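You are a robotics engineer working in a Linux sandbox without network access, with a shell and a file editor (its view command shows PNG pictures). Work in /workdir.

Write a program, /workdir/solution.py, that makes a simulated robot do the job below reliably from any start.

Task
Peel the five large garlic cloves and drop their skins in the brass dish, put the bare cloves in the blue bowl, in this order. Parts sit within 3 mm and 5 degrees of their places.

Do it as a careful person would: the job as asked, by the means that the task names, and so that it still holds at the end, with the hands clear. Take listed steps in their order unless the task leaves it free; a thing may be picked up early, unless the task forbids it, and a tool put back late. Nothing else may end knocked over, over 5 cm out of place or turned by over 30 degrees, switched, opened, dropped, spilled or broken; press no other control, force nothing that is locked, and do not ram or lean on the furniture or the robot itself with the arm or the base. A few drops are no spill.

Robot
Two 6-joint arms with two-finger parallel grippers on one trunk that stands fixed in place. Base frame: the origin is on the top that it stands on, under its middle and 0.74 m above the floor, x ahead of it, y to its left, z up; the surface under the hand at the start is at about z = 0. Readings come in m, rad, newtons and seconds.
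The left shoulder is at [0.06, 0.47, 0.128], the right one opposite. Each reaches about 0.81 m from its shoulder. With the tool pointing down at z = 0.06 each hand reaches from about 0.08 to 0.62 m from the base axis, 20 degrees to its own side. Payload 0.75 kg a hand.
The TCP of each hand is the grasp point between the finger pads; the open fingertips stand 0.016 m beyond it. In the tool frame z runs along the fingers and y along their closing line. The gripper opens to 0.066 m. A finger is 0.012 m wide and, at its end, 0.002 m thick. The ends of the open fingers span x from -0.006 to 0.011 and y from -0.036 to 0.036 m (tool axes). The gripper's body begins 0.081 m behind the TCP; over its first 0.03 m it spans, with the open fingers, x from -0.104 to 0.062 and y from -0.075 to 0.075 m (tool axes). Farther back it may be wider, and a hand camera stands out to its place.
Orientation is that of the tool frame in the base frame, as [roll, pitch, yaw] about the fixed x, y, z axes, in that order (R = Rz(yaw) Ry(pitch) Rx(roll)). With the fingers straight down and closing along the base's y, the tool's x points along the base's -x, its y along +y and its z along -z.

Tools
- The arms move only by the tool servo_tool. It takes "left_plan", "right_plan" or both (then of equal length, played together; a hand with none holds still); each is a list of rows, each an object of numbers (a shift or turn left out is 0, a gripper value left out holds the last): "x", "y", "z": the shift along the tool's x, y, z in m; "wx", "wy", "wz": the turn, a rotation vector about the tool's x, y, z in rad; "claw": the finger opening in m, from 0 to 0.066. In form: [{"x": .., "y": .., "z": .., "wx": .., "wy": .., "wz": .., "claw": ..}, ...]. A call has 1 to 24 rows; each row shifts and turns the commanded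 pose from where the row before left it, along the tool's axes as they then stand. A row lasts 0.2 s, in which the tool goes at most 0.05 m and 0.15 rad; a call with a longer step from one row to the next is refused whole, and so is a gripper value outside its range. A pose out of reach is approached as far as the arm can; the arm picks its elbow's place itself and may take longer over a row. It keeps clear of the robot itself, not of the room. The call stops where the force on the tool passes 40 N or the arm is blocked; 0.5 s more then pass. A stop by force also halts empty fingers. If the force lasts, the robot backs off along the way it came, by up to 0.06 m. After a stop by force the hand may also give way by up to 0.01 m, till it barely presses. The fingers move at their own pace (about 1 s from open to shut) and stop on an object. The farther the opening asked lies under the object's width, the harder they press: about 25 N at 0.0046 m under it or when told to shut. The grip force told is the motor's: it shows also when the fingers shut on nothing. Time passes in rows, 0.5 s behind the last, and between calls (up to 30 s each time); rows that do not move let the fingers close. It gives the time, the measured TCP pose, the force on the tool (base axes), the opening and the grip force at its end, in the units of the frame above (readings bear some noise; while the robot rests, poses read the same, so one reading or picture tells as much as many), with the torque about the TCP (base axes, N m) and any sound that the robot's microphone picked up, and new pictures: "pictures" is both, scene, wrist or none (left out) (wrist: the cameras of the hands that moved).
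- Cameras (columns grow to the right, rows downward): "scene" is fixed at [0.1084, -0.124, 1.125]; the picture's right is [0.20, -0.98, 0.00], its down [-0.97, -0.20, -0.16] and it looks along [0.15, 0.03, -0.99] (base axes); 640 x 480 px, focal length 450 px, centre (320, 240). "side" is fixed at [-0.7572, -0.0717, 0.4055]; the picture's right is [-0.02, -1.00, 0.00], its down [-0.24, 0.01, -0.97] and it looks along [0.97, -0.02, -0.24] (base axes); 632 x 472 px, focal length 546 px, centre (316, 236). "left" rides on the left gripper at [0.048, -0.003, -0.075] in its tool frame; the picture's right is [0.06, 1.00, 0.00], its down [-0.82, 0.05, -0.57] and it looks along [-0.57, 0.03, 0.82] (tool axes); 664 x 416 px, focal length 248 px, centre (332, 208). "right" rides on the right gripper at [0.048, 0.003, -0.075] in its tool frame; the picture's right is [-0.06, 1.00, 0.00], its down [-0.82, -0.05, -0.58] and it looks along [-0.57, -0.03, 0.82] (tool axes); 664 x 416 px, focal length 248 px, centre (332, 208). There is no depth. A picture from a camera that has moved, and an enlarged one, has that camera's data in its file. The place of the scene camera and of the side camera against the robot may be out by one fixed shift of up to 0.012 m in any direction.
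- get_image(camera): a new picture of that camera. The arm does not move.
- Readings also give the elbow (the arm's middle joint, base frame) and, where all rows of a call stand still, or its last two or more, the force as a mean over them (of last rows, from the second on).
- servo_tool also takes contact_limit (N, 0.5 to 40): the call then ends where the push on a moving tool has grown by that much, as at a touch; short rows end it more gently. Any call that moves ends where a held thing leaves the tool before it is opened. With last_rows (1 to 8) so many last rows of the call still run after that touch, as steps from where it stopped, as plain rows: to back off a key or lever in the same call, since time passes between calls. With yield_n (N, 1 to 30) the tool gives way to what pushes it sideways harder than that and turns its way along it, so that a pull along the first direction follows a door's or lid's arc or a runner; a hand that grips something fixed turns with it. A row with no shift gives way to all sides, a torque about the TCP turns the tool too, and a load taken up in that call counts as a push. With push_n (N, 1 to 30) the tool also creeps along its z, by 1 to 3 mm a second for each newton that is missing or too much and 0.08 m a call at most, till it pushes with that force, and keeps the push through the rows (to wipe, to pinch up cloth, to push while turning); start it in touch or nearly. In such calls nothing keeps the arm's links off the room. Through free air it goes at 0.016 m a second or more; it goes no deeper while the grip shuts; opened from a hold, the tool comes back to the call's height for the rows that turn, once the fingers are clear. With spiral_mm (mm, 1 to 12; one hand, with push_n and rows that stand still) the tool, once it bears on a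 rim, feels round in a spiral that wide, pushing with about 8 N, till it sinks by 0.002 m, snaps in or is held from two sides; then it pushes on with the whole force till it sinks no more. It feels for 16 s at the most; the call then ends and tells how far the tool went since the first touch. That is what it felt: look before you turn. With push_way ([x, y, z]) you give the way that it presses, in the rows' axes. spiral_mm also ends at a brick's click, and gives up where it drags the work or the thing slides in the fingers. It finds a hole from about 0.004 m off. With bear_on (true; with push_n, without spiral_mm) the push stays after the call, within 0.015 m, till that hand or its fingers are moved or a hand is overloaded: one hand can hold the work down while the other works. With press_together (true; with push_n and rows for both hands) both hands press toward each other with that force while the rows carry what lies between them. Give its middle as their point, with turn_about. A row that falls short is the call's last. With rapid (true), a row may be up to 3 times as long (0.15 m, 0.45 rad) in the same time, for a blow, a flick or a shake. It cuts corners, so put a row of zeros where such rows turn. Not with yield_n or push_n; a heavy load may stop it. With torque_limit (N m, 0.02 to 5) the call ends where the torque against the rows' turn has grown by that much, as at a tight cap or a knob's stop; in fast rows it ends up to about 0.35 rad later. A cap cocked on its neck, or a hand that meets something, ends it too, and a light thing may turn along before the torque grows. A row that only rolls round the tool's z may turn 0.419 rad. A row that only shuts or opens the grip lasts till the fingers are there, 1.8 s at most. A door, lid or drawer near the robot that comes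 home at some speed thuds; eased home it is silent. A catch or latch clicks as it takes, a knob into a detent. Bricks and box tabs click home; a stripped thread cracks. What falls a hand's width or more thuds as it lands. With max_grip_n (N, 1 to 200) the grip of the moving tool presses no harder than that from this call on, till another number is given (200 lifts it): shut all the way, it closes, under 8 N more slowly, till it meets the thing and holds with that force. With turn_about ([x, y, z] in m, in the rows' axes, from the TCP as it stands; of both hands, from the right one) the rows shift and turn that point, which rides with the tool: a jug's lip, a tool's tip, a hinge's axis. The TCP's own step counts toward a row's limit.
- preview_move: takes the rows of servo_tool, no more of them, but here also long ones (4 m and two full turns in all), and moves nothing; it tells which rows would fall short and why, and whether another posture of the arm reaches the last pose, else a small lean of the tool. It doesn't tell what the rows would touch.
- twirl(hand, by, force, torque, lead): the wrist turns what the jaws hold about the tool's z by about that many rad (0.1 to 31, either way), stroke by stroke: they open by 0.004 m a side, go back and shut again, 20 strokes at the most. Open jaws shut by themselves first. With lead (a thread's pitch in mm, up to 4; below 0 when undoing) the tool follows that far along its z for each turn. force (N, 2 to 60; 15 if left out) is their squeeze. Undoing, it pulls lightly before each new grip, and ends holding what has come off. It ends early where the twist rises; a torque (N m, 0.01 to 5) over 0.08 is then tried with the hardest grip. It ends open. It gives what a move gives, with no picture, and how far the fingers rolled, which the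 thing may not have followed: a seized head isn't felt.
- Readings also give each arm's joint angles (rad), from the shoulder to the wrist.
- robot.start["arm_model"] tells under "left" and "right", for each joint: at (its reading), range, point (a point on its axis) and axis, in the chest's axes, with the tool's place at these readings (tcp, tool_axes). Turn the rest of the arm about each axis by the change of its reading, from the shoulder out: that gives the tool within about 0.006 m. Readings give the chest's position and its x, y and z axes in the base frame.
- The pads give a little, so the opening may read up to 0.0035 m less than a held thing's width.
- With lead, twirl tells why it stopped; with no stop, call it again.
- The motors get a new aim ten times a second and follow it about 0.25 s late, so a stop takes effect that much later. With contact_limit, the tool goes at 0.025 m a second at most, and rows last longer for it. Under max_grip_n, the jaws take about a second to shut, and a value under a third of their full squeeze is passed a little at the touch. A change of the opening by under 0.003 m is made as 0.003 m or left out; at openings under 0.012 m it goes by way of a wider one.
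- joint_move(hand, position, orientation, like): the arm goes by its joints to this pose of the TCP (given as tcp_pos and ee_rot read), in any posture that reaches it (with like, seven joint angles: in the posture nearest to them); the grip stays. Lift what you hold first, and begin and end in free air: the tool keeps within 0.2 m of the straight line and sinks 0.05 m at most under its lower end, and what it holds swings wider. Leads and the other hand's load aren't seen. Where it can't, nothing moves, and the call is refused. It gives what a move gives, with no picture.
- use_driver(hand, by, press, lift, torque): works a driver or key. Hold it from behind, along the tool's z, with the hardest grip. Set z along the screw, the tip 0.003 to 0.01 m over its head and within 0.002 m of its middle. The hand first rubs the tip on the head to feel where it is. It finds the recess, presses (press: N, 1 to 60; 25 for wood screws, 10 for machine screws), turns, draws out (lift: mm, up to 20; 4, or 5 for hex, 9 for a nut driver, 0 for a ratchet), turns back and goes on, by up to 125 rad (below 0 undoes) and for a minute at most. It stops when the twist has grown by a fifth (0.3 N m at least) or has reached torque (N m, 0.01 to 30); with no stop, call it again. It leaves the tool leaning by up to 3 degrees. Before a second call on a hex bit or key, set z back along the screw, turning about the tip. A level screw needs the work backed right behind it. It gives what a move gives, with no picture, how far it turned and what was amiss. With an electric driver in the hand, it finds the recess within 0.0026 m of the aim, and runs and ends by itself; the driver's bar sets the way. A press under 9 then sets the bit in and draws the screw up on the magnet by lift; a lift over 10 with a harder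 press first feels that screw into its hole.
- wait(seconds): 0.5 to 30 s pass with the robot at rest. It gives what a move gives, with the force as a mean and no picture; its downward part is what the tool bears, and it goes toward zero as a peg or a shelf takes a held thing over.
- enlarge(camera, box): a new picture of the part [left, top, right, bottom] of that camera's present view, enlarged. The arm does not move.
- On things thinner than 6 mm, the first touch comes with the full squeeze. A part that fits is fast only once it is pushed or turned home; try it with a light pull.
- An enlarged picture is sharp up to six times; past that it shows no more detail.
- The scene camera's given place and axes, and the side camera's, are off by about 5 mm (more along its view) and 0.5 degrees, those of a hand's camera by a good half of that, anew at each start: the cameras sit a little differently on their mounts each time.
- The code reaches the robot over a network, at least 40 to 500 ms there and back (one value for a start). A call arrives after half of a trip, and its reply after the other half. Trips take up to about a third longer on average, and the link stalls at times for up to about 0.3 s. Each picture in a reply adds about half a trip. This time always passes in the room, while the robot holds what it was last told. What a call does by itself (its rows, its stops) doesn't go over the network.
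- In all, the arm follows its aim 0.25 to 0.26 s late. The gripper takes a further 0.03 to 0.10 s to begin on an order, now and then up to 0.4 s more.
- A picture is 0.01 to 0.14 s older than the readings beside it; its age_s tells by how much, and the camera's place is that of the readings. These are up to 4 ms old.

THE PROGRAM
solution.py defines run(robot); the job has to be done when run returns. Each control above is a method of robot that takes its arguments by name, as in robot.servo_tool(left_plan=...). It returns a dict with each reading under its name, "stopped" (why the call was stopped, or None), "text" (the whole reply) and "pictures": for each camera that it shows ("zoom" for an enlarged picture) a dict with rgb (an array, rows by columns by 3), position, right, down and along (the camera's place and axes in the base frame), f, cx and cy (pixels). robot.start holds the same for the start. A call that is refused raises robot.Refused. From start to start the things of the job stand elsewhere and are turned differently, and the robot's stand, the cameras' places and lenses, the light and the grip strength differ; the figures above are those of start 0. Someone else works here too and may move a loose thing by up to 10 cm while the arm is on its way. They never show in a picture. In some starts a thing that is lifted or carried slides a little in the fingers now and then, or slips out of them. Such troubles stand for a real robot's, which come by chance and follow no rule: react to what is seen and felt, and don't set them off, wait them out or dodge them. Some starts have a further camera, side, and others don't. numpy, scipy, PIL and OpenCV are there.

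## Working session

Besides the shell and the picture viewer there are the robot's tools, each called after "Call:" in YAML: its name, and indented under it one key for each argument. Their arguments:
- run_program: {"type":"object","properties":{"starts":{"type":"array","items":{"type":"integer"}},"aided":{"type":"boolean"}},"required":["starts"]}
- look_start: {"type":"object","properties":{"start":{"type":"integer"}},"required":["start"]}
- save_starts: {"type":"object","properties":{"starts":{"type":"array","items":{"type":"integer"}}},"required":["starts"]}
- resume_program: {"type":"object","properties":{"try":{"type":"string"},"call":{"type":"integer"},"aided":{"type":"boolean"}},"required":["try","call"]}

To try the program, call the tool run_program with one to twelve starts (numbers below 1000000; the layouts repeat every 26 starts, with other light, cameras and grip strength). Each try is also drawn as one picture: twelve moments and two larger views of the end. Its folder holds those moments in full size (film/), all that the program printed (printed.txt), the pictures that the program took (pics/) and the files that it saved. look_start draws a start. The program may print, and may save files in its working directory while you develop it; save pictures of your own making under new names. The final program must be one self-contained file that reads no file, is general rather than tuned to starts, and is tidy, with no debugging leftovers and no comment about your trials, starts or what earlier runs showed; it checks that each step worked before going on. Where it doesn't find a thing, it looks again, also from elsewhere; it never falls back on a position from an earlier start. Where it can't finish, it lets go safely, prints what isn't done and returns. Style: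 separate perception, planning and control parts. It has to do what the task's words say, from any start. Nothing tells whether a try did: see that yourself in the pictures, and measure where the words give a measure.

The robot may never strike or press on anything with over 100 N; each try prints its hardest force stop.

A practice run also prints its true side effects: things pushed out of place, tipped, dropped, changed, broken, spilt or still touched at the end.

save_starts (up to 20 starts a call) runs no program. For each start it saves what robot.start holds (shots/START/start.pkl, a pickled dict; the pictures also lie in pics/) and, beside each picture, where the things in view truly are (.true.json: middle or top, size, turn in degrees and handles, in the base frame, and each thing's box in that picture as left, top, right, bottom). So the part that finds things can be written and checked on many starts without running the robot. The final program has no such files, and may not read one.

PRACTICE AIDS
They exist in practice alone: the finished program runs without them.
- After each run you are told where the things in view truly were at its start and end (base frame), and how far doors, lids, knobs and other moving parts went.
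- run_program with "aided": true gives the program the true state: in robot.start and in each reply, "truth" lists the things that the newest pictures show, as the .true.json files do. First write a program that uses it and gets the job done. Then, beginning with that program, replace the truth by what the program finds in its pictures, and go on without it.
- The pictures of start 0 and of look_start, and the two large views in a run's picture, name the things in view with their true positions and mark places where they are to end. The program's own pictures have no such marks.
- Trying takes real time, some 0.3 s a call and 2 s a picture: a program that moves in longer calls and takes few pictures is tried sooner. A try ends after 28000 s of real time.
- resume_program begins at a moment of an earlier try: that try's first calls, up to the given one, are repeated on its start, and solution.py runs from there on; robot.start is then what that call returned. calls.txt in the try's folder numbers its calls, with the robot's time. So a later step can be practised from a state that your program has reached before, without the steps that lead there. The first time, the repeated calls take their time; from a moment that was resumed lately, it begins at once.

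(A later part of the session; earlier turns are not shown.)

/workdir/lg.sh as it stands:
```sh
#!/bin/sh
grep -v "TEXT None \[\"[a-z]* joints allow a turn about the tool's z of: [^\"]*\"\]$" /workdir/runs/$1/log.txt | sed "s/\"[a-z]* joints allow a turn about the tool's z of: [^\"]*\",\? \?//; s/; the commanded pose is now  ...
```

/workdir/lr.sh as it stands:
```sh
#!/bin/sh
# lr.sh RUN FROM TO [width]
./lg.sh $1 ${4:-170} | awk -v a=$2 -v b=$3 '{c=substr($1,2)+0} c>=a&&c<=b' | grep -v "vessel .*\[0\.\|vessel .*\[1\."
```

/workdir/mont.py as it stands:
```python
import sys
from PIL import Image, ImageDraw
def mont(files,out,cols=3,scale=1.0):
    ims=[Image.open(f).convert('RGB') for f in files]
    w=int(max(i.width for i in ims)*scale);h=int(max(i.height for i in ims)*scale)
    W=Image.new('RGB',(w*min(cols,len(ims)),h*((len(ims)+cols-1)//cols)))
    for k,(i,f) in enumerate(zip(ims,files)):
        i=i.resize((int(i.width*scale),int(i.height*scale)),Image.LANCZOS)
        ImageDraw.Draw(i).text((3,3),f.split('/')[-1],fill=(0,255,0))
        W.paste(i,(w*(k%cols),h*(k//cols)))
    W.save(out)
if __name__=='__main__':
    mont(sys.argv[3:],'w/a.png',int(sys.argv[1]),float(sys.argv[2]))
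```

Call:
resume_program:
  try: "020_start0"
  call: 611
  aided: true

```text
start 0: the program ran to its end; ended at 1420 s after 440 calls; force stops 0; side effects: none; picture: runs/022_start0/film.png
truly, at the start (base frame, m): large clove skin middle [0.067, 0.191, 0.01], turned -113.0 degrees; large clove skin middle [0.113, 0.126, 0.01], turned -28.0 degrees; large clove skin middle [0.181, 0.151, 0.01], turned 24.0 degrees; large clove skin middle [0.185, 0.229, 0.01], turned 111.0 degrees; large clove skin middle [0.112, 0.253, 0.01], turned 179.0 degrees; large garlic clove middle [0.082, 0.186, 0.012], turned -113.0 degrees; large garlic clove middle [0.119, 0.141, 0.012], turned -28.0 degrees; large garlic clove middle [0.174, 0.165, 0.012], turned 24.0 degrees; large garlic clove middle [0.171, 0.222, 0.012], turned 111.0 degrees; large garlic clove middle [0.113, 0.237, 0.012], turned 179.0 degrees; brass dish middle [0.12, -0.24, 0.021], turned -90.0 degrees; steel plate middle [0.132, 0.19, 0.007], turned -96.0 degrees
truly, at the end (base frame, m): large clove skin middle [0.134, -0.265, 0.011], turned 101.0 degrees; large clove skin middle [0.082, -0.223, 0.023], turned 86.0 degrees; large clove skin middle [0.131, -0.251, 0.009], turned 28.0 degrees; large clove skin middle [0.13, -0.219, 0.009], turned 71.0 degrees; large clove skin middle [0.107, -0.255, 0.009], turned 24.0 degrees; large garlic clove middle [0.232, -0.096, 0.015], turned 29.0 degrees; large garlic clove middle [0.244, -0.059, 0.015], turned -66.0 degrees; large garlic clove middle [0.214, -0.094, 0.022], turned -75.0 degrees; large garlic clove middle [0.239, -0.042, 0.014], turned 103.0 degrees; large garlic clove middle [0.214, -0.059, 0.015], turned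 176.0 degrees; brass dish middle [0.12, -0.24, 0.021], turned -90.0 degrees; steel plate middle [0.132, 0.19, 0.007], turned -96.0 degrees
[53] Trying again: the unpeeled clove was lost from sight
[106] Trying again: the unpeeled clove was lost from sight
[439] Done: 5 of 5 skins are made out in the brass dish.
[439] Done: 5 of 5 bare cloves are made out in the blue bowl.
```

```bash
cd /workdir; cat > final.sh <<'EOF'
#!/bin/sh
cd /workdir; cat src/a_head.py src/b_shapes.py src/c_vision.py src/d_plan.py src/e_arm.py src/f_job.py | grep -v '\.dbg' > solution.py
EOF
chmod +x final.sh; ./build.sh; tail -3 solution.py | cut -c1-100; cp -r src w/src_v5
```

```text
    pose=g.pose(piece); h,si=(pose.place(x) for x in hand_points(g.opening))
    log('grasp',arm.hand,'root' if g.by_root else 'DRAG' if g.drag is not None else '','lean',round(
Job.approach=_a
```

Call:
run_program:
  starts: [208,1301,2394,3487,4580,5673,6766,7859,8952,10045,11138,12231]

```text
start 208: the program ran to its end; ended at 700 s after 465 calls; force stops 0; side effects: none; picture: runs/023_start208/film.png
truly, at the start (base frame, m): large clove skin middle [0.067, 0.191, 0.01], turned -113.0 degrees; large clove skin middle [0.113, 0.126, 0.01], turned -28.0 degrees; large clove skin middle [0.181, 0.151, 0.01], turned 24.0 degrees; large clove skin middle [0.185, 0.229, 0.01], turned 111.0 degrees; large clove skin middle [0.112, 0.253, 0.01], turned 179.0 degrees; large garlic clove middle [0.082, 0.186, 0.012], turned -113.0 degrees; large garlic clove middle [0.119, 0.141, 0.012], turned -28.0 degrees; large garlic clove middle [0.174, 0.165, 0.012], turned 24.0 degrees; large garlic clove middle [0.171, 0.222, 0.012], turned 111.0 degrees; large garlic clove middle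 [0.113, 0.237, 0.012], turned 179.0 degrees; brass dish middle [0.12, -0.24, 0.021], turned -90.0 degrees
truly, at the end (base frame, m): large clove skin middle [0.151, -0.22, 0.01], turned 54.0 degrees; large clove skin middle [0.102, -0.22, 0.023], turned 88.0 degrees; large clove skin middle [0.127, -0.255, 0.01], turned 23.0 degrees; large clove skin middle [0.117, -0.266, 0.009], turned 45.0 degrees; large clove skin middle [0.091, -0.256, 0.01], turned 9.0 degrees; large garlic clove middle [0.233, -0.039, 0.015], turned 132.0 degrees; large garlic clove middle [0.243, -0.019, 0.015], turned -45.0 degrees; large garlic clove middle [0.217, -0.067, 0.016], turned -7.0 degrees; large garlic clove middle [0.246, -0.066, 0.014], turned 13.0 degrees; large garlic clove middle [0.258, -0.035, 0.014], turned -61.0 degrees; brass dish middle [0.12, -0.24, 0.021], turned -90.0 degrees; steel plate middle [0.131, 0.191, 0.007], turned -96.0 degrees
[465] Done: 5 of 5 skins are made out in the brass dish.
[465] Done: 5 of 5 bare cloves are made out in the blue bowl.
calls 465 real 647

start 1301: the program ran to its end; ended at 791 s after 479 calls; force stops 0; side effects: none; picture: runs/023_start1301/film.png
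truly, at the start (base frame, m): large clove skin middle [0.021, 0.163, 0.01], turned -109.0 degrees; large clove skin middle [0.071, 0.101, 0.01], turned -24.0 degrees; large clove skin middle [0.138, 0.131, 0.01], turned 28.0 degrees; large clove skin middle [0.136, 0.209, 0.01], turned 116.0 degrees; large clove skin middle [0.061, 0.227, 0.01], turned -177.0 degrees; large garlic clove middle [0.036, 0.159, 0.012], turned -109.0 degrees; large garlic clove middle [0.077, 0.116, 0.012], turned -24.0 degrees; large garlic clove middle [0.13, 0.144, 0.012], turned 28.0 degrees; large garlic clove middle [0.122, 0.202, 0.012], turned 115.0 degrees; large garlic clove middle [0.064, 0.212, 0.012], turned -177.0 degrees; brass dish middle [0.12, -0.24, 0.021], turned -90.0 degrees; steel plate middle [0.086, 0.167, 0.007], turned -91.0 degrees
truly, at the end (base frame, m): large clove skin middle [0.133, -0.257, 0.01], turned 15.0 degrees; large clove skin middle [0.11, -0.262, 0.009], turned 49.0 degrees; large clove skin middle [0.113, -0.237, 0.009], turned 31.0 degrees; large clove skin middle [0.137, -0.229, 0.009], turned 34.0 degrees; large clove skin middle [0.144, -0.26, 0.013], turned 106.0 degrees; large garlic clove middle [0.214, -0.06, 0.015], turned -3.0 degrees; large garlic clove middle [0.258, -0.026, 0.014], turned -42.0 degrees; large garlic clove middle [0.241, -0.07, 0.015], turned -12.0 degrees; large garlic clove middle [0.239, -0.042, 0.015], turned 71.0 degrees; large garlic clove middle [0.207, -0.016, 0.015], turned 121.0 degrees; brass dish middle [0.12, -0.24, 0.021], turned -90.0 degrees
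[479] Done: 5 of 5 skins are made out in the brass dish.
[479] Done: 5 of 5 bare cloves are made out in the blue bowl.
calls 479 real 704

start 2394: the program ran to its end; ended at 629 s after 524 calls; force stops 0; side effects: none; picture: runs/023_start2394/film.png
truly, at the start (base frame, m): large clove skin middle [0.133, 0.187, 0.01], turned -111.0 degrees; large clove skin middle [0.182, 0.124, 0.01], turned -26.0 degrees; large clove skin middle [0.249, 0.152, 0.01], turned 26.0 degrees; large clove skin middle [0.249, 0.23, 0.01], turned 114.0 degrees; large clove skin middle [0.176, 0.25, 0.01], turned -178.0 degrees; large garlic clove middle [0.148, 0.182, 0.012], turned -111.0 degrees; large garlic clove middle [0.187, 0.139, 0.012], turned -26.0 degrees; large garlic clove middle [0.241, 0.165, 0.012], turned 26.0 degrees; large garlic clove middle [0.236, 0.222, 0.012], turned 114.0 degrees; large garlic clove middle [0.177, 0.235, 0.012], turned -178.0 degrees; steel plate middle [0.198, 0.189, 0.007], turned -93.0 degrees; brass dish middle [0.12, -0.24, 0.021], turned -90.0 degrees
truly, at the end (base frame, m): large clove skin middle [0.126, -0.267, 0.009], turned 41.0 degrees; large clove skin middle [0.086, -0.248, 0.023], turned 97.0 degrees; large clove skin middle [0.144, -0.259, 0.01], turned 34.0 degrees; large clove skin middle [0.108, -0.233, 0.023], turned 69.0 degrees; large clove skin middle [0.114, -0.209, 0.01], turned 62.0 degrees; large garlic clove middle [0.253, -0.065, 0.015], turned -65.0 degrees; large garlic clove middle [0.237, -0.009, 0.015], turned -123.0 degrees; large garlic clove middle [0.208, -0.062, 0.015], turned -6.0 degrees; large garlic clove middle [0.234, -0.047, 0.015], turned -9.0 degrees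; large garlic clove middle [0.27, -0.036, 0.015], turned -64.0 degrees; steel plate middle [0.198, 0.189, 0.007], turned -93.0 degrees; brass dish middle [0.12, -0.24, 0.021], turned -90.0 degrees
[524] Done: 5 of 5 skins are made out in the brass dish.
[524] Done: 5 of 5 bare cloves are made out in the blue bowl.
calls 524 real 621

start 3487: the program ran to its end; ended at 622 s after 524 calls; force stops 0; side effects: none; picture: runs/023_start3487/film.png
truly, at the start (base frame, m): large clove skin middle [0.17, 0.221, 0.01], turned -133.0 degrees; large clove skin middle [0.192, 0.145, 0.01], turned -48.0 degrees; large clove skin middle [0.265, 0.145, 0.01], turned 4.0 degrees; large clove skin middle [0.294, 0.217, 0.01], turned 91.0 degrees; large clove skin middle [0.234, 0.264, 0.01], turned 159.0 degrees; large garlic clove middle [0.183, 0.212, 0.012], turned -133.0 degrees; large garlic clove middle [0.203, 0.156, 0.012], turned -48.0 degrees; large garlic clove middle [0.262, 0.16, 0.012], turned 4.0 degrees; large garlic clove middle [0.279, 0.215, 0.012], turned 91.0 degrees; large garlic clove middle [0.23, 0.249, 0.012], turned 159.0 degrees; brass dish middle [0.12, -0.24, 0.021], turned -90.0 degrees; steel plate middle [0.231, 0.199, 0.007], turned -116.0 degrees
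truly, at the end (base frame, m): large clove skin middle [0.114, -0.22, 0.023], turned 45.0 degrees; large clove skin middle [0.136, -0.229, 0.023], turned 40.0 degrees; large clove skin middle [0.115, -0.273, 0.011], turned -35.0 degrees; large clove skin middle [0.113, -0.221, 0.039], turned 41.0 degrees; large clove skin middle [0.105, -0.242, 0.023], turned 76.0 degrees; large garlic clove middle [0.212, -0.065, 0.015], turned 103.0 degrees; large garlic clove middle [0.197, -0.042, 0.015], turned -59.0 degrees; large garlic clove middle [0.265, -0.059, 0.015], turned 26.0 degrees; large garlic clove middle [0.231, -0.049, 0.014], turned -8.0 degrees; large garlic clove middle [0.247, -0.031, 0.017], turned 19.0 degrees; steel plate middle [0.231, 0.2, 0.007], turned -116.0 degrees; brass dish middle [0.12, -0.24, 0.021], turned -90.0 degrees
[524] Done: 5 of 5 skins are made out in the brass dish.
[524] Done: 5 of 5 bare cloves are made out in the blue bowl.
calls 524 real 617

start 4580: the program ran to its end; ended at 626 s after 450 calls; force stops 0; side effects: none; picture: runs/023_start4580/film.png
truly, at the start (base frame, m): large clove skin middle [0.148, 0.323, 0.01], turned -108.0 degrees; large clove skin middle [0.2, 0.263, 0.01], turned -23.0 degrees; large clove skin middle [0.266, 0.295, 0.01], turned 30.0 degrees; large clove skin middle [0.261, 0.373, 0.01], turned 117.0 degrees; large clove skin middle [0.187, 0.389, 0.01], turned -175.0 degrees; large garlic clove middle [0.163, 0.32, 0.012], turned -108.0 degrees; large garlic clove middle [0.204, 0.278, 0.012], turned -23.0 degrees; large garlic clove middle [0.257, 0.307, 0.012], turned 30.0 degrees; large garlic clove middle [0.248, 0.364, 0.012], turned 117.0 degrees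; large garlic clove middle [0.189, 0.373, 0.012], turned -175.0 degrees; steel plate middle [0.212, 0.329, 0.007], turned -90.0 degrees
truly, at the end (base frame, m): large clove skin middle [0.138, -0.075, 0.009], turned 40.0 degrees; large clove skin middle [0.131, -0.102, 0.009], turned 27.0 degrees; large clove skin middle [0.09, -0.088, 0.023], turned 124.0 degrees; large clove skin middle [0.112, -0.07, 0.01], turned 44.0 degrees; large clove skin middle [0.124, -0.122, 0.01], turned 33.0 degrees; large garlic clove middle [0.237, 0.121, 0.017], turned -7.0 degrees; large garlic clove middle [0.261, 0.11, 0.015], turned 3.0 degrees; large garlic clove middle [0.234, 0.072, 0.015], turned 106.0 degrees; large garlic clove middle [0.221, 0.105, 0.015], turned 26.0 degrees; large garlic clove middle [0.244, 0.094, 0.014], turned 1.0 degrees; steel plate middle [0.212, 0.329, 0.007], turned -90.0 degrees; peeling bowl middle [0.24, 0.1, 0.04], turned -90.0 degrees
[450] Done: 5 of 5 skins are made out in the brass dish.
[450] Done: 5 of 5 bare cloves are made out in the blue bowl.
calls 450 real 617

start 5673: the program ran to its end; ended at 722 s after 455 calls; force stops 0; side effects: none; picture: runs/023_start5673/film.png
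truly, at the start (base frame, m): large clove skin middle [0.041, 0.203, 0.01], turned -121.0 degrees; large clove skin middle [0.078, 0.133, 0.01], turned -37.0 degrees; large clove skin middle [0.149, 0.148, 0.01], turned 16.0 degrees; large clove skin middle [0.164, 0.224, 0.01], turned 103.0 degrees; large clove skin middle [0.095, 0.258, 0.01], turned 171.0 degrees; large garlic clove middle [0.055, 0.196, 0.012], turned -121.0 degrees; large garlic clove middle [0.086, 0.146, 0.012], turned -37.0 degrees; large garlic clove middle [0.144, 0.162, 0.012], turned 16.0 degrees; large garlic clove middle [0.149, 0.22, 0.012], turned 103.0 degrees; large garlic clove middle [0.094, 0.242, 0.012], turned 171.0 degrees; steel plate middle [0.106, 0.193, 0.007], turned -104.0 degrees; brass dish middle [0.12, -0.24, 0.021], turned -90.0 degrees
truly, at the end (base frame, m): large clove skin middle [0.159, -0.236, 0.009], turned 26.0 degrees; large clove skin middle [0.121, -0.215, 0.009], turned 111.0 degrees; large clove skin middle [0.143, -0.245, 0.009], turned 60.0 degrees; large clove skin middle [0.117, -0.244, 0.009], turned 83.0 degrees; large clove skin middle [0.126, -0.275, 0.011], turned 23.0 degrees; large garlic clove middle [0.238, -0.089, 0.014], turned -55.0 degrees; large garlic clove middle [0.267, -0.04, 0.015], turned -6.0 degrees; large garlic clove middle [0.25, -0.026, 0.015], turned 20.0 degrees; large garlic clove middle [0.241, -0.055, 0.015], turned -4.0 degrees; large garlic clove middle [0.222, -0.045, 0.014], turned -1.0 degrees; brass dish middle [0.12, -0.24, 0.021], turned -90.0 degrees; steel plate middle [0.105, 0.196, 0.007], turned -104.0 degrees
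[455] Done: 5 of 5 skins are made out in the brass dish.
[455] Done: 5 of 5 bare cloves are made out in the blue bowl.
calls 455 real 665

start 6766: the program ran to its end; ended at 601 s after 440 calls; force stops 0; side effects: none; picture: runs/023_start6766/film.png
truly, at the start (base frame, m): large clove skin middle [0.119, 0.221, 0.01], turned -83.0 degrees; large clove skin middle [0.191, 0.188, 0.01], turned 2.0 degrees; large clove skin middle [0.238, 0.244, 0.01], turned 54.0 degrees; large clove skin middle [0.202, 0.313, 0.01], turned 141.0 degrees; large clove skin middle [0.127, 0.297, 0.01], turned -151.0 degrees; large garlic clove middle [0.134, 0.224, 0.012], turned -83.0 degrees; large garlic clove middle [0.19, 0.203, 0.012], turned 2.0 degrees; large garlic clove middle [0.225, 0.252, 0.012], turned 54.0 degrees; large garlic clove middle [0.194, 0.3, 0.012], turned 141.0 degrees; large garlic clove middle [0.136, 0.284, 0.012], turned -151.0 degrees; steel plate middle [0.176, 0.252, 0.007], turned -66.0 degrees
truly, at the end (base frame, m): large clove skin middle [0.069, -0.208, 0.023], turned 60.0 degrees; large clove skin middle [0.072, -0.186, 0.023], turned 65.0 degrees; large clove skin middle [0.04, -0.198, 0.023], turned 96.0 degrees; large clove skin middle [0.107, -0.198, 0.01], turned 18.0 degrees; large clove skin middle [0.058, -0.157, 0.023], turned 64.0 degrees; large garlic clove middle [0.176, 0.024, 0.014], turned -12.0 degrees; large garlic clove middle [0.207, -0.025, 0.015], turned -10.0 degrees; large garlic clove middle [0.187, 0.001, 0.014], turned -14.0 degrees; large garlic clove middle [0.208, 0.003, 0.015], turned -42.0 degrees; large garlic clove middle [0.178, -0.022, 0.016], turned -114.0 degrees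; steel plate middle [0.175, 0.254, 0.007], turned -66.0 degrees; brass dish middle [0.07, -0.19, 0.021], turned -90.0 degrees
[440] Done: 5 of 5 skins are made out in the brass dish.
[440] Done: 5 of 5 bare cloves are made out in the blue bowl.
calls 440 real 603

start 7859: the program ran to its end; ended at 783 s after 488 calls; force stops 0; side effects: none; picture: runs/023_start7859/film.png
truly, at the start (base frame, m): large clove skin middle [0.052, 0.185, 0.01], turned -101.0 degrees; large clove skin middle [0.111, 0.132, 0.01], turned -16.0 degrees; large clove skin middle [0.172, 0.17, 0.01], turned 36.0 degrees; large clove skin middle [0.159, 0.247, 0.01], turned 124.0 degrees; large clove skin middle [0.083, 0.255, 0.01], turned -168.0 degrees; large garlic clove middle [0.067, 0.183, 0.012], turned -101.0 degrees; large garlic clove middle [0.114, 0.147, 0.012], turned -16.0 degrees; large garlic clove middle [0.162, 0.182, 0.012], turned 36.0 degrees; large garlic clove middle [0.147, 0.238, 0.012], turned 123.0 degrees; large garlic clove middle [0.087, 0.24, 0.012], turned -169.0 degrees; brass dish middle [0.12, -0.24, 0.021], turned -90.0 degrees; steel plate middle [0.115, 0.198, 0.007], turned -83.0 degrees
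truly, at the end (base frame, m): large clove skin middle [0.132, -0.223, 0.009], turned 48.0 degrees; large clove skin middle [0.142, -0.241, 0.025], turned 71.0 degrees; large clove skin middle [0.128, -0.248, 0.009], turned 32.0 degrees; large clove skin middle [0.111, -0.266, 0.009], turned 34.0 degrees; large clove skin middle [0.094, -0.243, 0.02], turned 43.0 degrees; large garlic clove middle [0.223, -0.069, 0.014], turned -18.0 degrees; large garlic clove middle [0.26, -0.074, 0.014], turned 122.0 degrees; large garlic clove middle [0.254, -0.042, 0.015], turned 76.0 degrees; large garlic clove middle [0.227, -0.043, 0.016], turned 71.0 degrees; large garlic clove middle [0.235, -0.096, 0.015], turned -74.0 degrees; brass dish middle [0.12, -0.24, 0.021], turned -90.0 degrees; steel plate middle [0.115, 0.198, 0.007], turned -83.0 degrees
[71] Trying again: the unpeeled clove was lost from sight
[488] Done: 5 of 5 skins are made out in the brass dish.
[488] Done: 5 of 5 bare cloves are made out in the blue bowl.
calls 488 real 710

start 8952: the program ran to its end; ended at 838 s after 515 calls; force stops 0; side effects: none; picture: runs/023_start8952/film.png
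truly, at the start (base frame, m): large clove skin middle [0.125, 0.21, 0.01], turned -129.0 degrees; large clove skin middle [0.152, 0.135, 0.01], turned -44.0 degrees; large clove skin middle [0.224, 0.141, 0.01], turned 9.0 degrees; large clove skin middle [0.249, 0.215, 0.01], turned 96.0 degrees; large clove skin middle [0.185, 0.257, 0.01], turned 164.0 degrees; large garlic clove middle [0.138, 0.201, 0.012], turned -129.0 degrees; large garlic clove middle [0.161, 0.148, 0.012], turned -44.0 degrees; large garlic clove middle [0.221, 0.156, 0.012], turned 8.0 degrees; large garlic clove middle [0.233, 0.212, 0.012], turned 96.0 degrees; large garlic clove middle [0.182, 0.242, 0.012], turned 164.0 degrees; steel plate middle [0.187, 0.192, 0.007], turned -111.0 degrees; brass dish middle [0.12, -0.24, 0.021], turned -90.0 degrees
truly, at the end (base frame, m): large clove skin middle [0.123, -0.201, 0.023], turned 56.0 degrees; large clove skin middle [0.112, -0.243, 0.009], turned 41.0 degrees; large clove skin middle [0.136, -0.246, 0.009], turned 41.0 degrees; large clove skin middle [0.128, -0.264, 0.011], turned 79.0 degrees; large clove skin middle [0.088, -0.25, 0.023], turned 87.0 degrees; large garlic clove middle [0.213, -0.043, 0.015], turned -14.0 degrees; large garlic clove middle [0.235, -0.019, 0.02], turned 61.0 degrees; large garlic clove middle [0.229, -0.061, 0.016], turned -60.0 degrees; large garlic clove middle [0.236, -0.039, 0.015], turned -51.0 degrees; large garlic clove middle [0.263, -0.033, 0.015], turned -6.0 degrees; brass dish middle [0.12, -0.24, 0.021], turned -90.0 degrees; steel plate middle [0.186, 0.194, 0.007], turned -111.0 degrees
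[515] Done: 5 of 5 skins are made out in the brass dish.
[515] Done: 5 of 5 bare cloves are made out in the blue bowl.
calls 515 real 734

start 10045: the program ran to its end; ended at 576 s after 458 calls; force stops 0; side effects: none; picture: runs/023_start10045/film.png
truly, at the start (base frame, m): large clove skin middle [0.049, 0.18, 0.01], turned -95.0 degrees; large clove skin middle [0.113, 0.132, 0.01], turned -10.0 degrees; large clove skin middle [0.171, 0.178, 0.01], turned 42.0 degrees; large clove skin middle [0.149, 0.253, 0.01], turned 129.0 degrees; large clove skin middle [0.073, 0.252, 0.01], turned -163.0 degrees; large garlic clove middle [0.065, 0.18, 0.012], turned -95.0 degrees; large garlic clove middle [0.115, 0.148, 0.012], turned -10.0 degrees; large garlic clove middle [0.159, 0.188, 0.012], turned 42.0 degrees; large garlic clove middle [0.138, 0.242, 0.012], turned 129.0 degrees; large garlic clove middle [0.079, 0.238, 0.012], turned -163.0 degrees; steel plate middle [0.111, 0.199, 0.007], turned -77.0 degrees; brass dish middle [0.12, -0.24, 0.021], turned -90.0 degrees
truly, at the end (base frame, m): large clove skin middle [0.128, -0.267, 0.009], turned 64.0 degrees; large clove skin middle [0.161, -0.227, 0.009], turned 40.0 degrees; large clove skin middle [0.128, -0.249, 0.009], turned 38.0 degrees; large clove skin middle [0.132, -0.223, 0.009], turned 32.0 degrees; large clove skin middle [0.099, -0.246, 0.009], turned 28.0 degrees; large garlic clove middle [0.207, -0.019, 0.014], turned 138.0 degrees; large garlic clove middle [0.254, -0.033, 0.015], turned -91.0 degrees; large garlic clove middle [0.277, -0.022, 0.017], turned -116.0 degrees; large garlic clove middle [0.228, -0.054, 0.014], turned -37.0 degrees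; large garlic clove middle [0.251, -0.075, 0.015], turned -68.0 degrees; brass dish middle [0.12, -0.24, 0.021], turned -90.0 degrees; steel plate middle [0.111, 0.201, 0.007], turned -77.0 degrees
[458] Done: 5 of 5 skins are made out in the brass dish.
[458] Done: 5 of 5 bare cloves are made out in the blue bowl.
calls 458 real 591

start 11138: the program ran to its end; ended at 612 s after 501 calls; force stops 0; side effects: none; picture: runs/023_start11138/film.png
truly, at the start (base frame, m): large clove skin middle [0.155, 0.157, 0.01], turned -82.0 degrees; large clove skin middle [0.228, 0.126, 0.01], turned 3.0 degrees; large clove skin middle [0.273, 0.183, 0.01], turned 56.0 degrees; large clove skin middle [0.236, 0.251, 0.01], turned 143.0 degrees; large clove skin middle [0.161, 0.233, 0.01], turned -149.0 degrees; large garlic clove middle [0.17, 0.16, 0.012], turned -82.0 degrees; large garlic clove middle [0.226, 0.141, 0.012], turned 3.0 degrees; large garlic clove middle [0.26, 0.19, 0.012], turned 56.0 degrees; large garlic clove middle [0.227, 0.238, 0.012], turned 143.0 degrees; large garlic clove middle [0.17, 0.22, 0.012], turned -149.0 degrees; brass dish middle [0.12, -0.24, 0.021], turned -90.0 degrees; steel plate middle [0.21, 0.19, 0.007], turned -64.0 degrees
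truly, at the end (base frame, m): large clove skin middle [0.154, -0.253, 0.009], turned 130.0 degrees; large clove skin middle [0.101, -0.265, 0.011], turned 23.0 degrees; large clove skin middle [0.118, -0.27, 0.01], turned 11.0 degrees; large clove skin middle [0.128, -0.232, 0.023], turned 42.0 degrees; large clove skin middle [0.102, -0.225, 0.023], turned 42.0 degrees; large garlic clove middle [0.256, -0.043, 0.015], turned -3.0 degrees; large garlic clove middle [0.227, -0.021, 0.015], turned -91.0 degrees; large garlic clove middle [0.238, -0.086, 0.014], turned -40.0 degrees; large garlic clove middle [0.237, -0.053, 0.015], turned -7.0 degrees; large garlic clove middle [0.219, -0.046, 0.015], turned 24.0 degrees; steel plate middle [0.211, 0.19, 0.007], turned -64.0 degrees; brass dish middle [0.12, -0.24, 0.021], turned -90.0 degrees
[501] Done: 5 of 5 skins are made out in the brass dish.
[501] Done: 5 of 5 bare cloves are made out in the blue bowl.
calls 501 real 623

start 12231: the program ran to its end; ended at 692 s after 491 calls; force stops 0; side effects: none; picture: runs/023_start12231/film.png
truly, at the start (base frame, m): large clove skin middle [0.083, 0.173, 0.01], turned -104.0 degrees; large clove skin middle [0.139, 0.117, 0.01], turned -19.0 degrees; large clove skin middle [0.203, 0.153, 0.01], turned 34.0 degrees; large clove skin middle [0.193, 0.23, 0.01], turned 121.0 degrees; large clove skin middle [0.117, 0.241, 0.01], turned -171.0 degrees; large garlic clove middle [0.099, 0.171, 0.012], turned -104.0 degrees; large garlic clove middle [0.143, 0.132, 0.012], turned -19.0 degrees; large garlic clove middle [0.193, 0.165, 0.012], turned 34.0 degrees; large garlic clove middle [0.18, 0.221, 0.012], turned 121.0 degrees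; large garlic clove middle [0.121, 0.226, 0.012], turned -171.0 degrees; brass dish middle [0.12, -0.24, 0.021], turned -90.0 degrees
truly, at the end (base frame, m): large clove skin middle [0.112, -0.23, 0.023], turned 58.0 degrees; large clove skin middle [0.112, -0.259, 0.023], turned 124.0 degrees; large clove skin middle [0.15, -0.211, 0.009], turned 71.0 degrees; large clove skin middle [0.141, -0.248, 0.017], turned 154.0 degrees; large clove skin middle [0.156, -0.242, 0.009], turned 34.0 degrees; large garlic clove middle [0.256, -0.029, 0.015], turned 30.0 degrees; large garlic clove middle [0.198, -0.034, 0.015], turned 130.0 degrees; large garlic clove middle [0.24, -0.057, 0.015], turned -14.0 degrees; large garlic clove middle [0.21, -0.047, 0.015], turned -52.0 degrees; large garlic clove middle [0.23, -0.033, 0.014], turned -7.0 degrees; brass dish middle [0.12, -0.24, 0.021], turned -90.0 degrees; steel plate middle [0.147, 0.183, 0.007], turned -86.0 degrees
[491] Done: 5 of 5 skins are made out in the brass dish.
[491] Done: 5 of 5 bare cloves are made out in the blue bowl.
calls 491 real 654
```

View /workdir/runs/023_start7859/film.png

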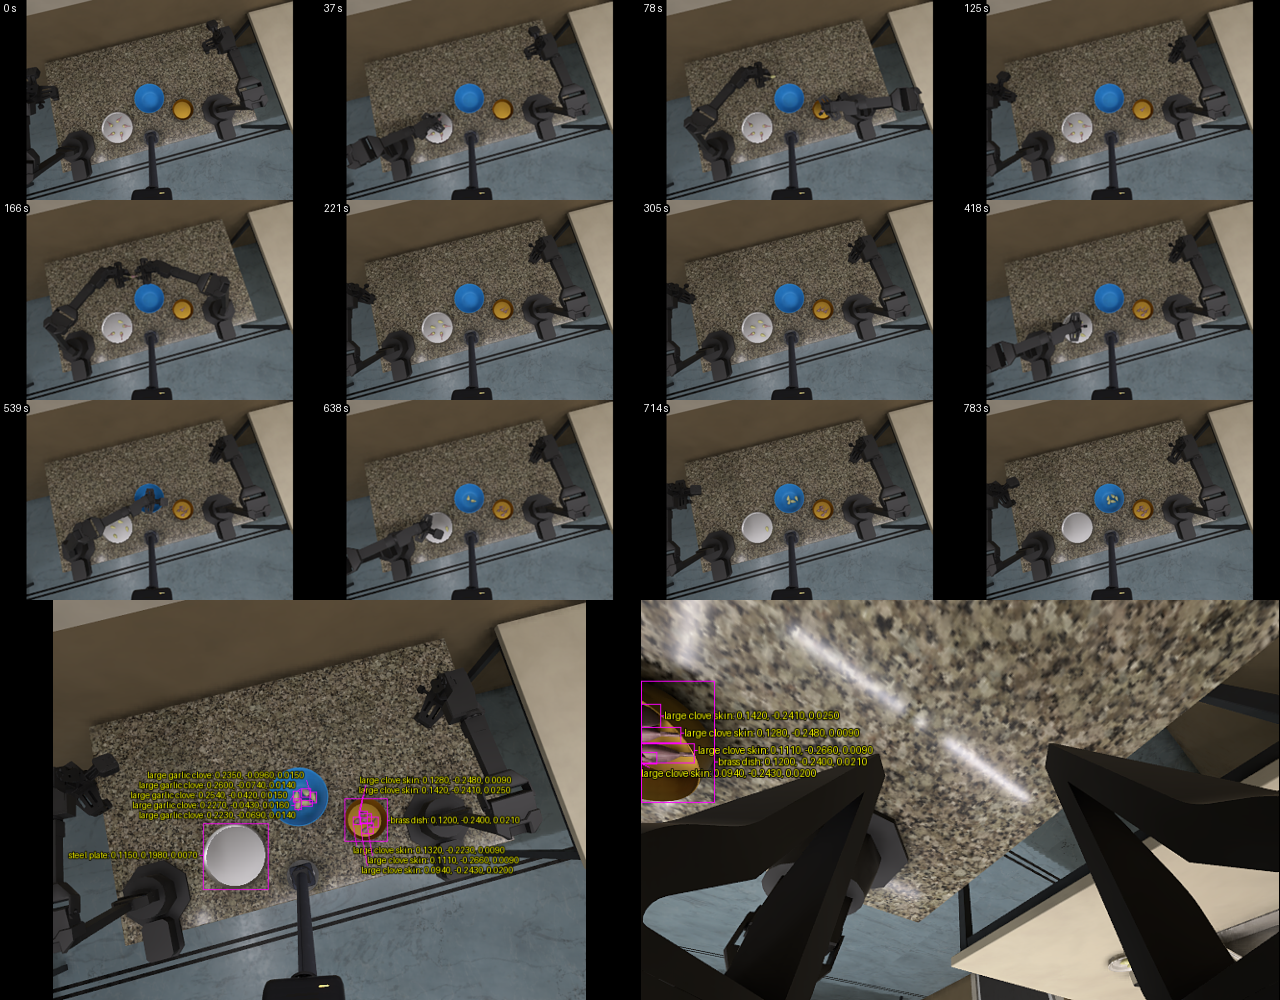

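```bash
cd /workdir; ./lr.sh 023_start7859 58 90 170 | grep -v "pieces open"; for d in runs/023_*; do echo $d $(grep -c "heard: pop" $d/log.txt) thud $(grep -c "thud" $d/log.txt) rej $(grep -c "REJECT\|NONE" $d/log.txt) search $(grep -c search_views $d/log.txt) drag $(grep -c DRAG $d/log.txt) grips $(grep "grip r" $d/log.txt | awk '{printf "%s ",$5}') other $(grep TEXT $d/log.txt | grep -v "TEXT None" | wc -l); done; ls runs/023_start7859/*REJ*.jpg runs/023_start7859/*NONE*.jpg
```

```text
[59 100s]   settle l 1 calls, off [-3.1, 4.4, 4.9] [-0.8, -0.6, -0.0] lag [2.6, 1.1, 1.8] F [0.0, -1.8, 4.0]
[60 101s]   settle l 1 calls, off [-0.1, 1.4, -0.4] [-0.1, 0.1, 0.1] lag [3.8, 0.5, 1.4] F [-0.1, -1.1, 3.3]
[63 108s] >> survey
[64 108s] vessel plate [104.0, 198.0] [77 92] [4 8]
[64 108s] vessel blue bowl [228.0, -48.0] [100  92] [0 8]
[64 108s] vessel brass dish [108.0, -238.0] [100  98] [0 0]
[65 108s] pieces plate [('u', [100, 150], -105, 0.9), ('u', [134, 242], 38, 0.87), ('u', [54, 186], 165, 0.86), ('u', [73, 243], 98, 0.85), ('b', [134, 174], -120, 0.9)]
[66 108s] pieces blue  []
[67 108s] pieces brass [('s', [109, -238], 'up', 0.81)]
[67 108s] >> pick unpeeled clove[100.0, 150.0, 11.0]
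[67 108s] grasp left  lean 0 az 75 open 35.1 intr [25.0, -36.0, -204.6]
[70 120s] pieces plate [('b', [131, 157], -112, 0.96), ('u', [63, 223], 105, 0.81), ('u', [98, 130], -105, 0.82), ('u', [124, 226], 38, 0.75)]
[71 120s] measure u REJECT mis 0.1 cov 0.55 moved [-0.1, -0.5, -0.9] [-0.8, -3.9, 3.3]
[71 120s] PRINT Trying again: the unpeeled clove was lost from sight
[72 125s] >> survey
[73 125s] vessel plate [104.0, 198.0] [78 92] [4 8]
[73 125s] vessel blue bowl [228.0, -48.0] [100  92] [0 8]
[73 125s] vessel brass dish [108.0, -238.0] [100  98] [0 0]
[74 125s] pieces plate [('u', [100, 149], -105, 0.88), ('u', [133, 242], 38, 0.88), ('u', [54, 187], 172, 0.86), ('b', [134, 173], -120, 0.93), ('u', [72, 245], 105, 0.84
[75 125s] pieces blue  []
[76 125s] pieces brass [('s', [109, -238], 'up', 0.8)]
[76 125s] >> pick unpeeled clove[133.0, 242.0, 11.0]
[76 125s] grasp left root lean 0 az 38 open 34.0 intr [24.5, -119.9, -280.0]
[78 132s] pieces plate [('u', [49, 151], 172, 0.89), ('u', [68, 216], 105, 0.83), ('u', [132, 220], 38, 0.79)]
[79 132s] measure u ok mis 0.1 cov 0.94 moved [-1.5, -0.5, 0.7] [-8.4, -1.1, 0.5]
[81 137s]   settle l 2 calls, off [-0.4, -0.3, -0.7] [-0.0, -0.0, -0.0] lag [3.9, 2.0, 1.0] F [1.7, -2.7, 1.9]
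[82 137s] measure u ok mis 0.1 cov 0.95 moved [-1.0, 7.3, -5.1] [4.2, 4.2, 1.1]
[83 139s]   settle l 1 calls, off [1.3, 0.8, 0.6] [-0.1, -0.1, -0.3] lag [2.5, 1.8, 1.5] F [-0.3, -1.7, 3.9]
[84 139s] measure u ok mis 0.1 cov 0.95 moved [2.2, 2.2, 0.8] [6.0, -0.7, 0.6]
[86 143s]   settle l 2 calls, off [-0.1, -0.6, -0.5] [-0.0, 0.1, 0.0] lag [2.5, 0.8, 0.8] F [-0.4, -1.5, 3.8]
[87 143s] measure u ok mis 0.1 cov 0.95 moved [1.0, 0.3, -0.4] [3.5, -0.5, 0.2]
[88 146s]   grip l 0.0166 10.1 at [120.7, 220.9, 22.3] q [1.33, -0.06, 2.4, 0.0, 0.8, -1.13]
[89 148s] >> peel
runs/023_start10045 5 thud 0 rej 0 search 0 drag 0 grips 0.0032 0.0032 0.003 0.0029 0.0034 other 0
runs/023_start11138 5 thud 0 rej 0 search 0 drag 0 grips 0.003 0.003 0.003 0.003 0.003 other 0
runs/023_start12231 5 thud 0 rej 0 search 0 drag 0 grips 0.0031 0.0034 0.0031 0.0034 0.0034 other 0
runs/023_start1301 5 thud 0 rej 0 search 0 drag 0 grips 0.0026 0.003 0.003 0.003 0.003 other 0
runs/023_start208 5 thud 0 rej 0 search 0 drag 0 grips 0.0026 0.003 0.003 0.003 0.003 other 0
runs/023_start2394 5 thud 1 rej 0 search 0 drag 0 grips 0.0032 0.0032 0.0036 0.0028 0.0176 0.0032 other 1
runs/023_start3487 5 thud 0 rej 0 search 0 drag 0 grips 0.0031 0.0031 0.0031 0.0031 0.0031 other 0
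runs/023_start4580 5 thud 0 rej 0 search 0 drag 0 grips 0.0028 0.0031 0.0028 0.0031 0.0028 other 0
runs/023_start5673 5 thud 0 rej 0 search 0 drag 0 grips 0.0034 0.0034 0.0034 0.0034 0.0034 other 0
runs/023_start6766 5 thud 0 rej 0 search 0 drag 0 grips 0.0027 0.0029 0.0029 0.0029 0.003 other 0
runs/023_start7859 5 thud 0 rej 1 search 0 drag 0 grips 0.0032 0.0028 0.0028 0.0028 0.0032 other 0
runs/023_start8952 5 thud 0 rej 0 search 0 drag 0 grips 0.003 0.003 0.0037 0.0027 0.0025 other 0
runs/023_start7859/d0071_mREJ.jpgls: cannot access 'runs/023_start7859/*NONE*.jpg': No such file or directory
```

```bash
cd /workdir; grep -n "thud\|TEXT [^N]" runs/023_start2394/log.txt | cut -c1-200; ./lr.sh 023_start2394 225 330 170 | grep -v "pieces open\|vessel\|settle\|pieces b"; python mont.py 2 1 runs/023_start7859/d0070_p.jpg runs/023_start7859/d0071_mREJ.jpg
```

```text
294:[223 273s] TEXT stopped in row 10 (right hand): the held thing left the tool; the commanded pose is now the measured one ["right joints allow a turn about the tool's z of: [0.698, -5.411]", 'heard
[225 274s] measure b ok mis 0.2 cov 0.93 moved [0.1, -1.4, -4.5] [-0.1, 8.4, 1.1]
[227 278s] >> put left plate
[235 292s] >> survey
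[237 292s] pieces plate [('b', [215, 236], -105, 0.95), ('u', [142, 193], 158, 0.85), ('b', [158, 241], -165, 0.92), ('b', [219, 176], -98, 0.87), ('b', [166, 153], -150,
[241 292s] >> pick skin[368.0, -47.0, 8.0]
[241 292s] grasp right  lean 0 az -150 open 36.4 intr [-133.6, -1.4, -185.6]
[244 299s] measure s ok mis 0.2 cov 0.92 moved [-3.0, -2.1, 7.3] [0.4, 2.3, -2.8]
[246 302s] measure s ok mis 0.1 cov 0.94 moved [0.3, -1.5, -2.0] [-7.8, -0.7, -0.7]
[249 304s] measure s ok mis 0.1 cov 0.98 moved [0.3, -1.8, -0.1] [8.7, 0.7, 0.2]
[264 319s]   touch r 15 calls, moved [-0.2, -0.6, -8.8] floor 2.9 F [-1.2, -1.0, -0.8]
[265 319s] measure s ok mis 0.2 cov 0.99 moved [0.5, -0.5, -0.2] [4.4, -0.1, 0.3]
[266 321s]   grip r 0.0176 11.8 at [372.0, -49.1, 18.3] q [0.93, 0.71, 1.2, -0.0, 1.24, 0.41]
[268 325s] >> put right brass dish
[278 342s] >> survey
[280 342s] pieces plate [('b', [215, 236], -105, 0.95), ('u', [142, 193], 158, 0.85), ('b', [158, 241], -165, 0.92), ('b', [219, 176], -98, 0.88), ('b', [166, 153], -150,
[282 342s] >> pick unpeeled clove[142.0, 193.0, 11.0]
[282 342s] grasp left root lean 0 az 158 open 34.0 intr [24.5, -36.5, -258.9]
[284 347s] pieces plate [('b', [227, 177], -83, 1.0), ('u', [148, 190], 158, 0.89), ('b', [164, 240], -158, 0.91), ('b', [185, 155], -22, 0.76)]
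[285 347s] measure u ok mis 0.1 cov 0.95 moved [-0.3, 0.6, 3.7] [-0.2, -5.3, 3.6]
[287 350s] measure u ok mis 0.1 cov 0.94 moved [1.2, -3.3, -1.0] [-4.9, -0.4, 0.1]
[289 351s] measure u ok mis 0.1 cov 0.95 moved [0.8, -0.7, -0.4] [0.7, -0.5, 0.2]
[292 353s] measure u ok mis 0.1 cov 0.95 moved [0.2, -0.1, 0.0] [0.6, 0.6, -0.0]
[293 356s]   grip l 0.0164 11.6 at [165.5, 181.6, 24.0] q [1.22, 0.08, 2.22, 0.0, 0.84, 0.89]
[294 358s] >> peel
[296 362s] measure u ok mis 0.2 cov 0.97 moved [-0.8, -2.4, 1.6] [1.7, 5.8, -2.3]
[299 368s] measure u ok mis 0.2 cov 0.97 moved [0.9, 1.8, 17.0] [8.1, 0.5, -5.8]
[302 371s] measure u ok mis 0.1 cov 0.97 moved [-0.4, -2.4, -2.5] [3.3, -1.2, 0.3]
[305 373s] measure u ok mis 0.1 cov 0.97 moved [0.8, -1.5, -1.2] [0.4, -1.2, -0.1]
[306 375s]   grip r 0.0032 21.2 at [392.0, -20.6, 145.2] q [0.82, 0.39, 1.43, 0.44, 0.84, 2.35]
[307 377s] TEXT None ['heard: pop']
[310 380s] measure b ok mis 0.2 cov 0.94 moved [-0.1, -1.0, -2.6] [19.0, 9.3, -0.7]
[311 382s] >> put right brass dish
[322 398s] >> put left plate
[330 411s] >> survey
```

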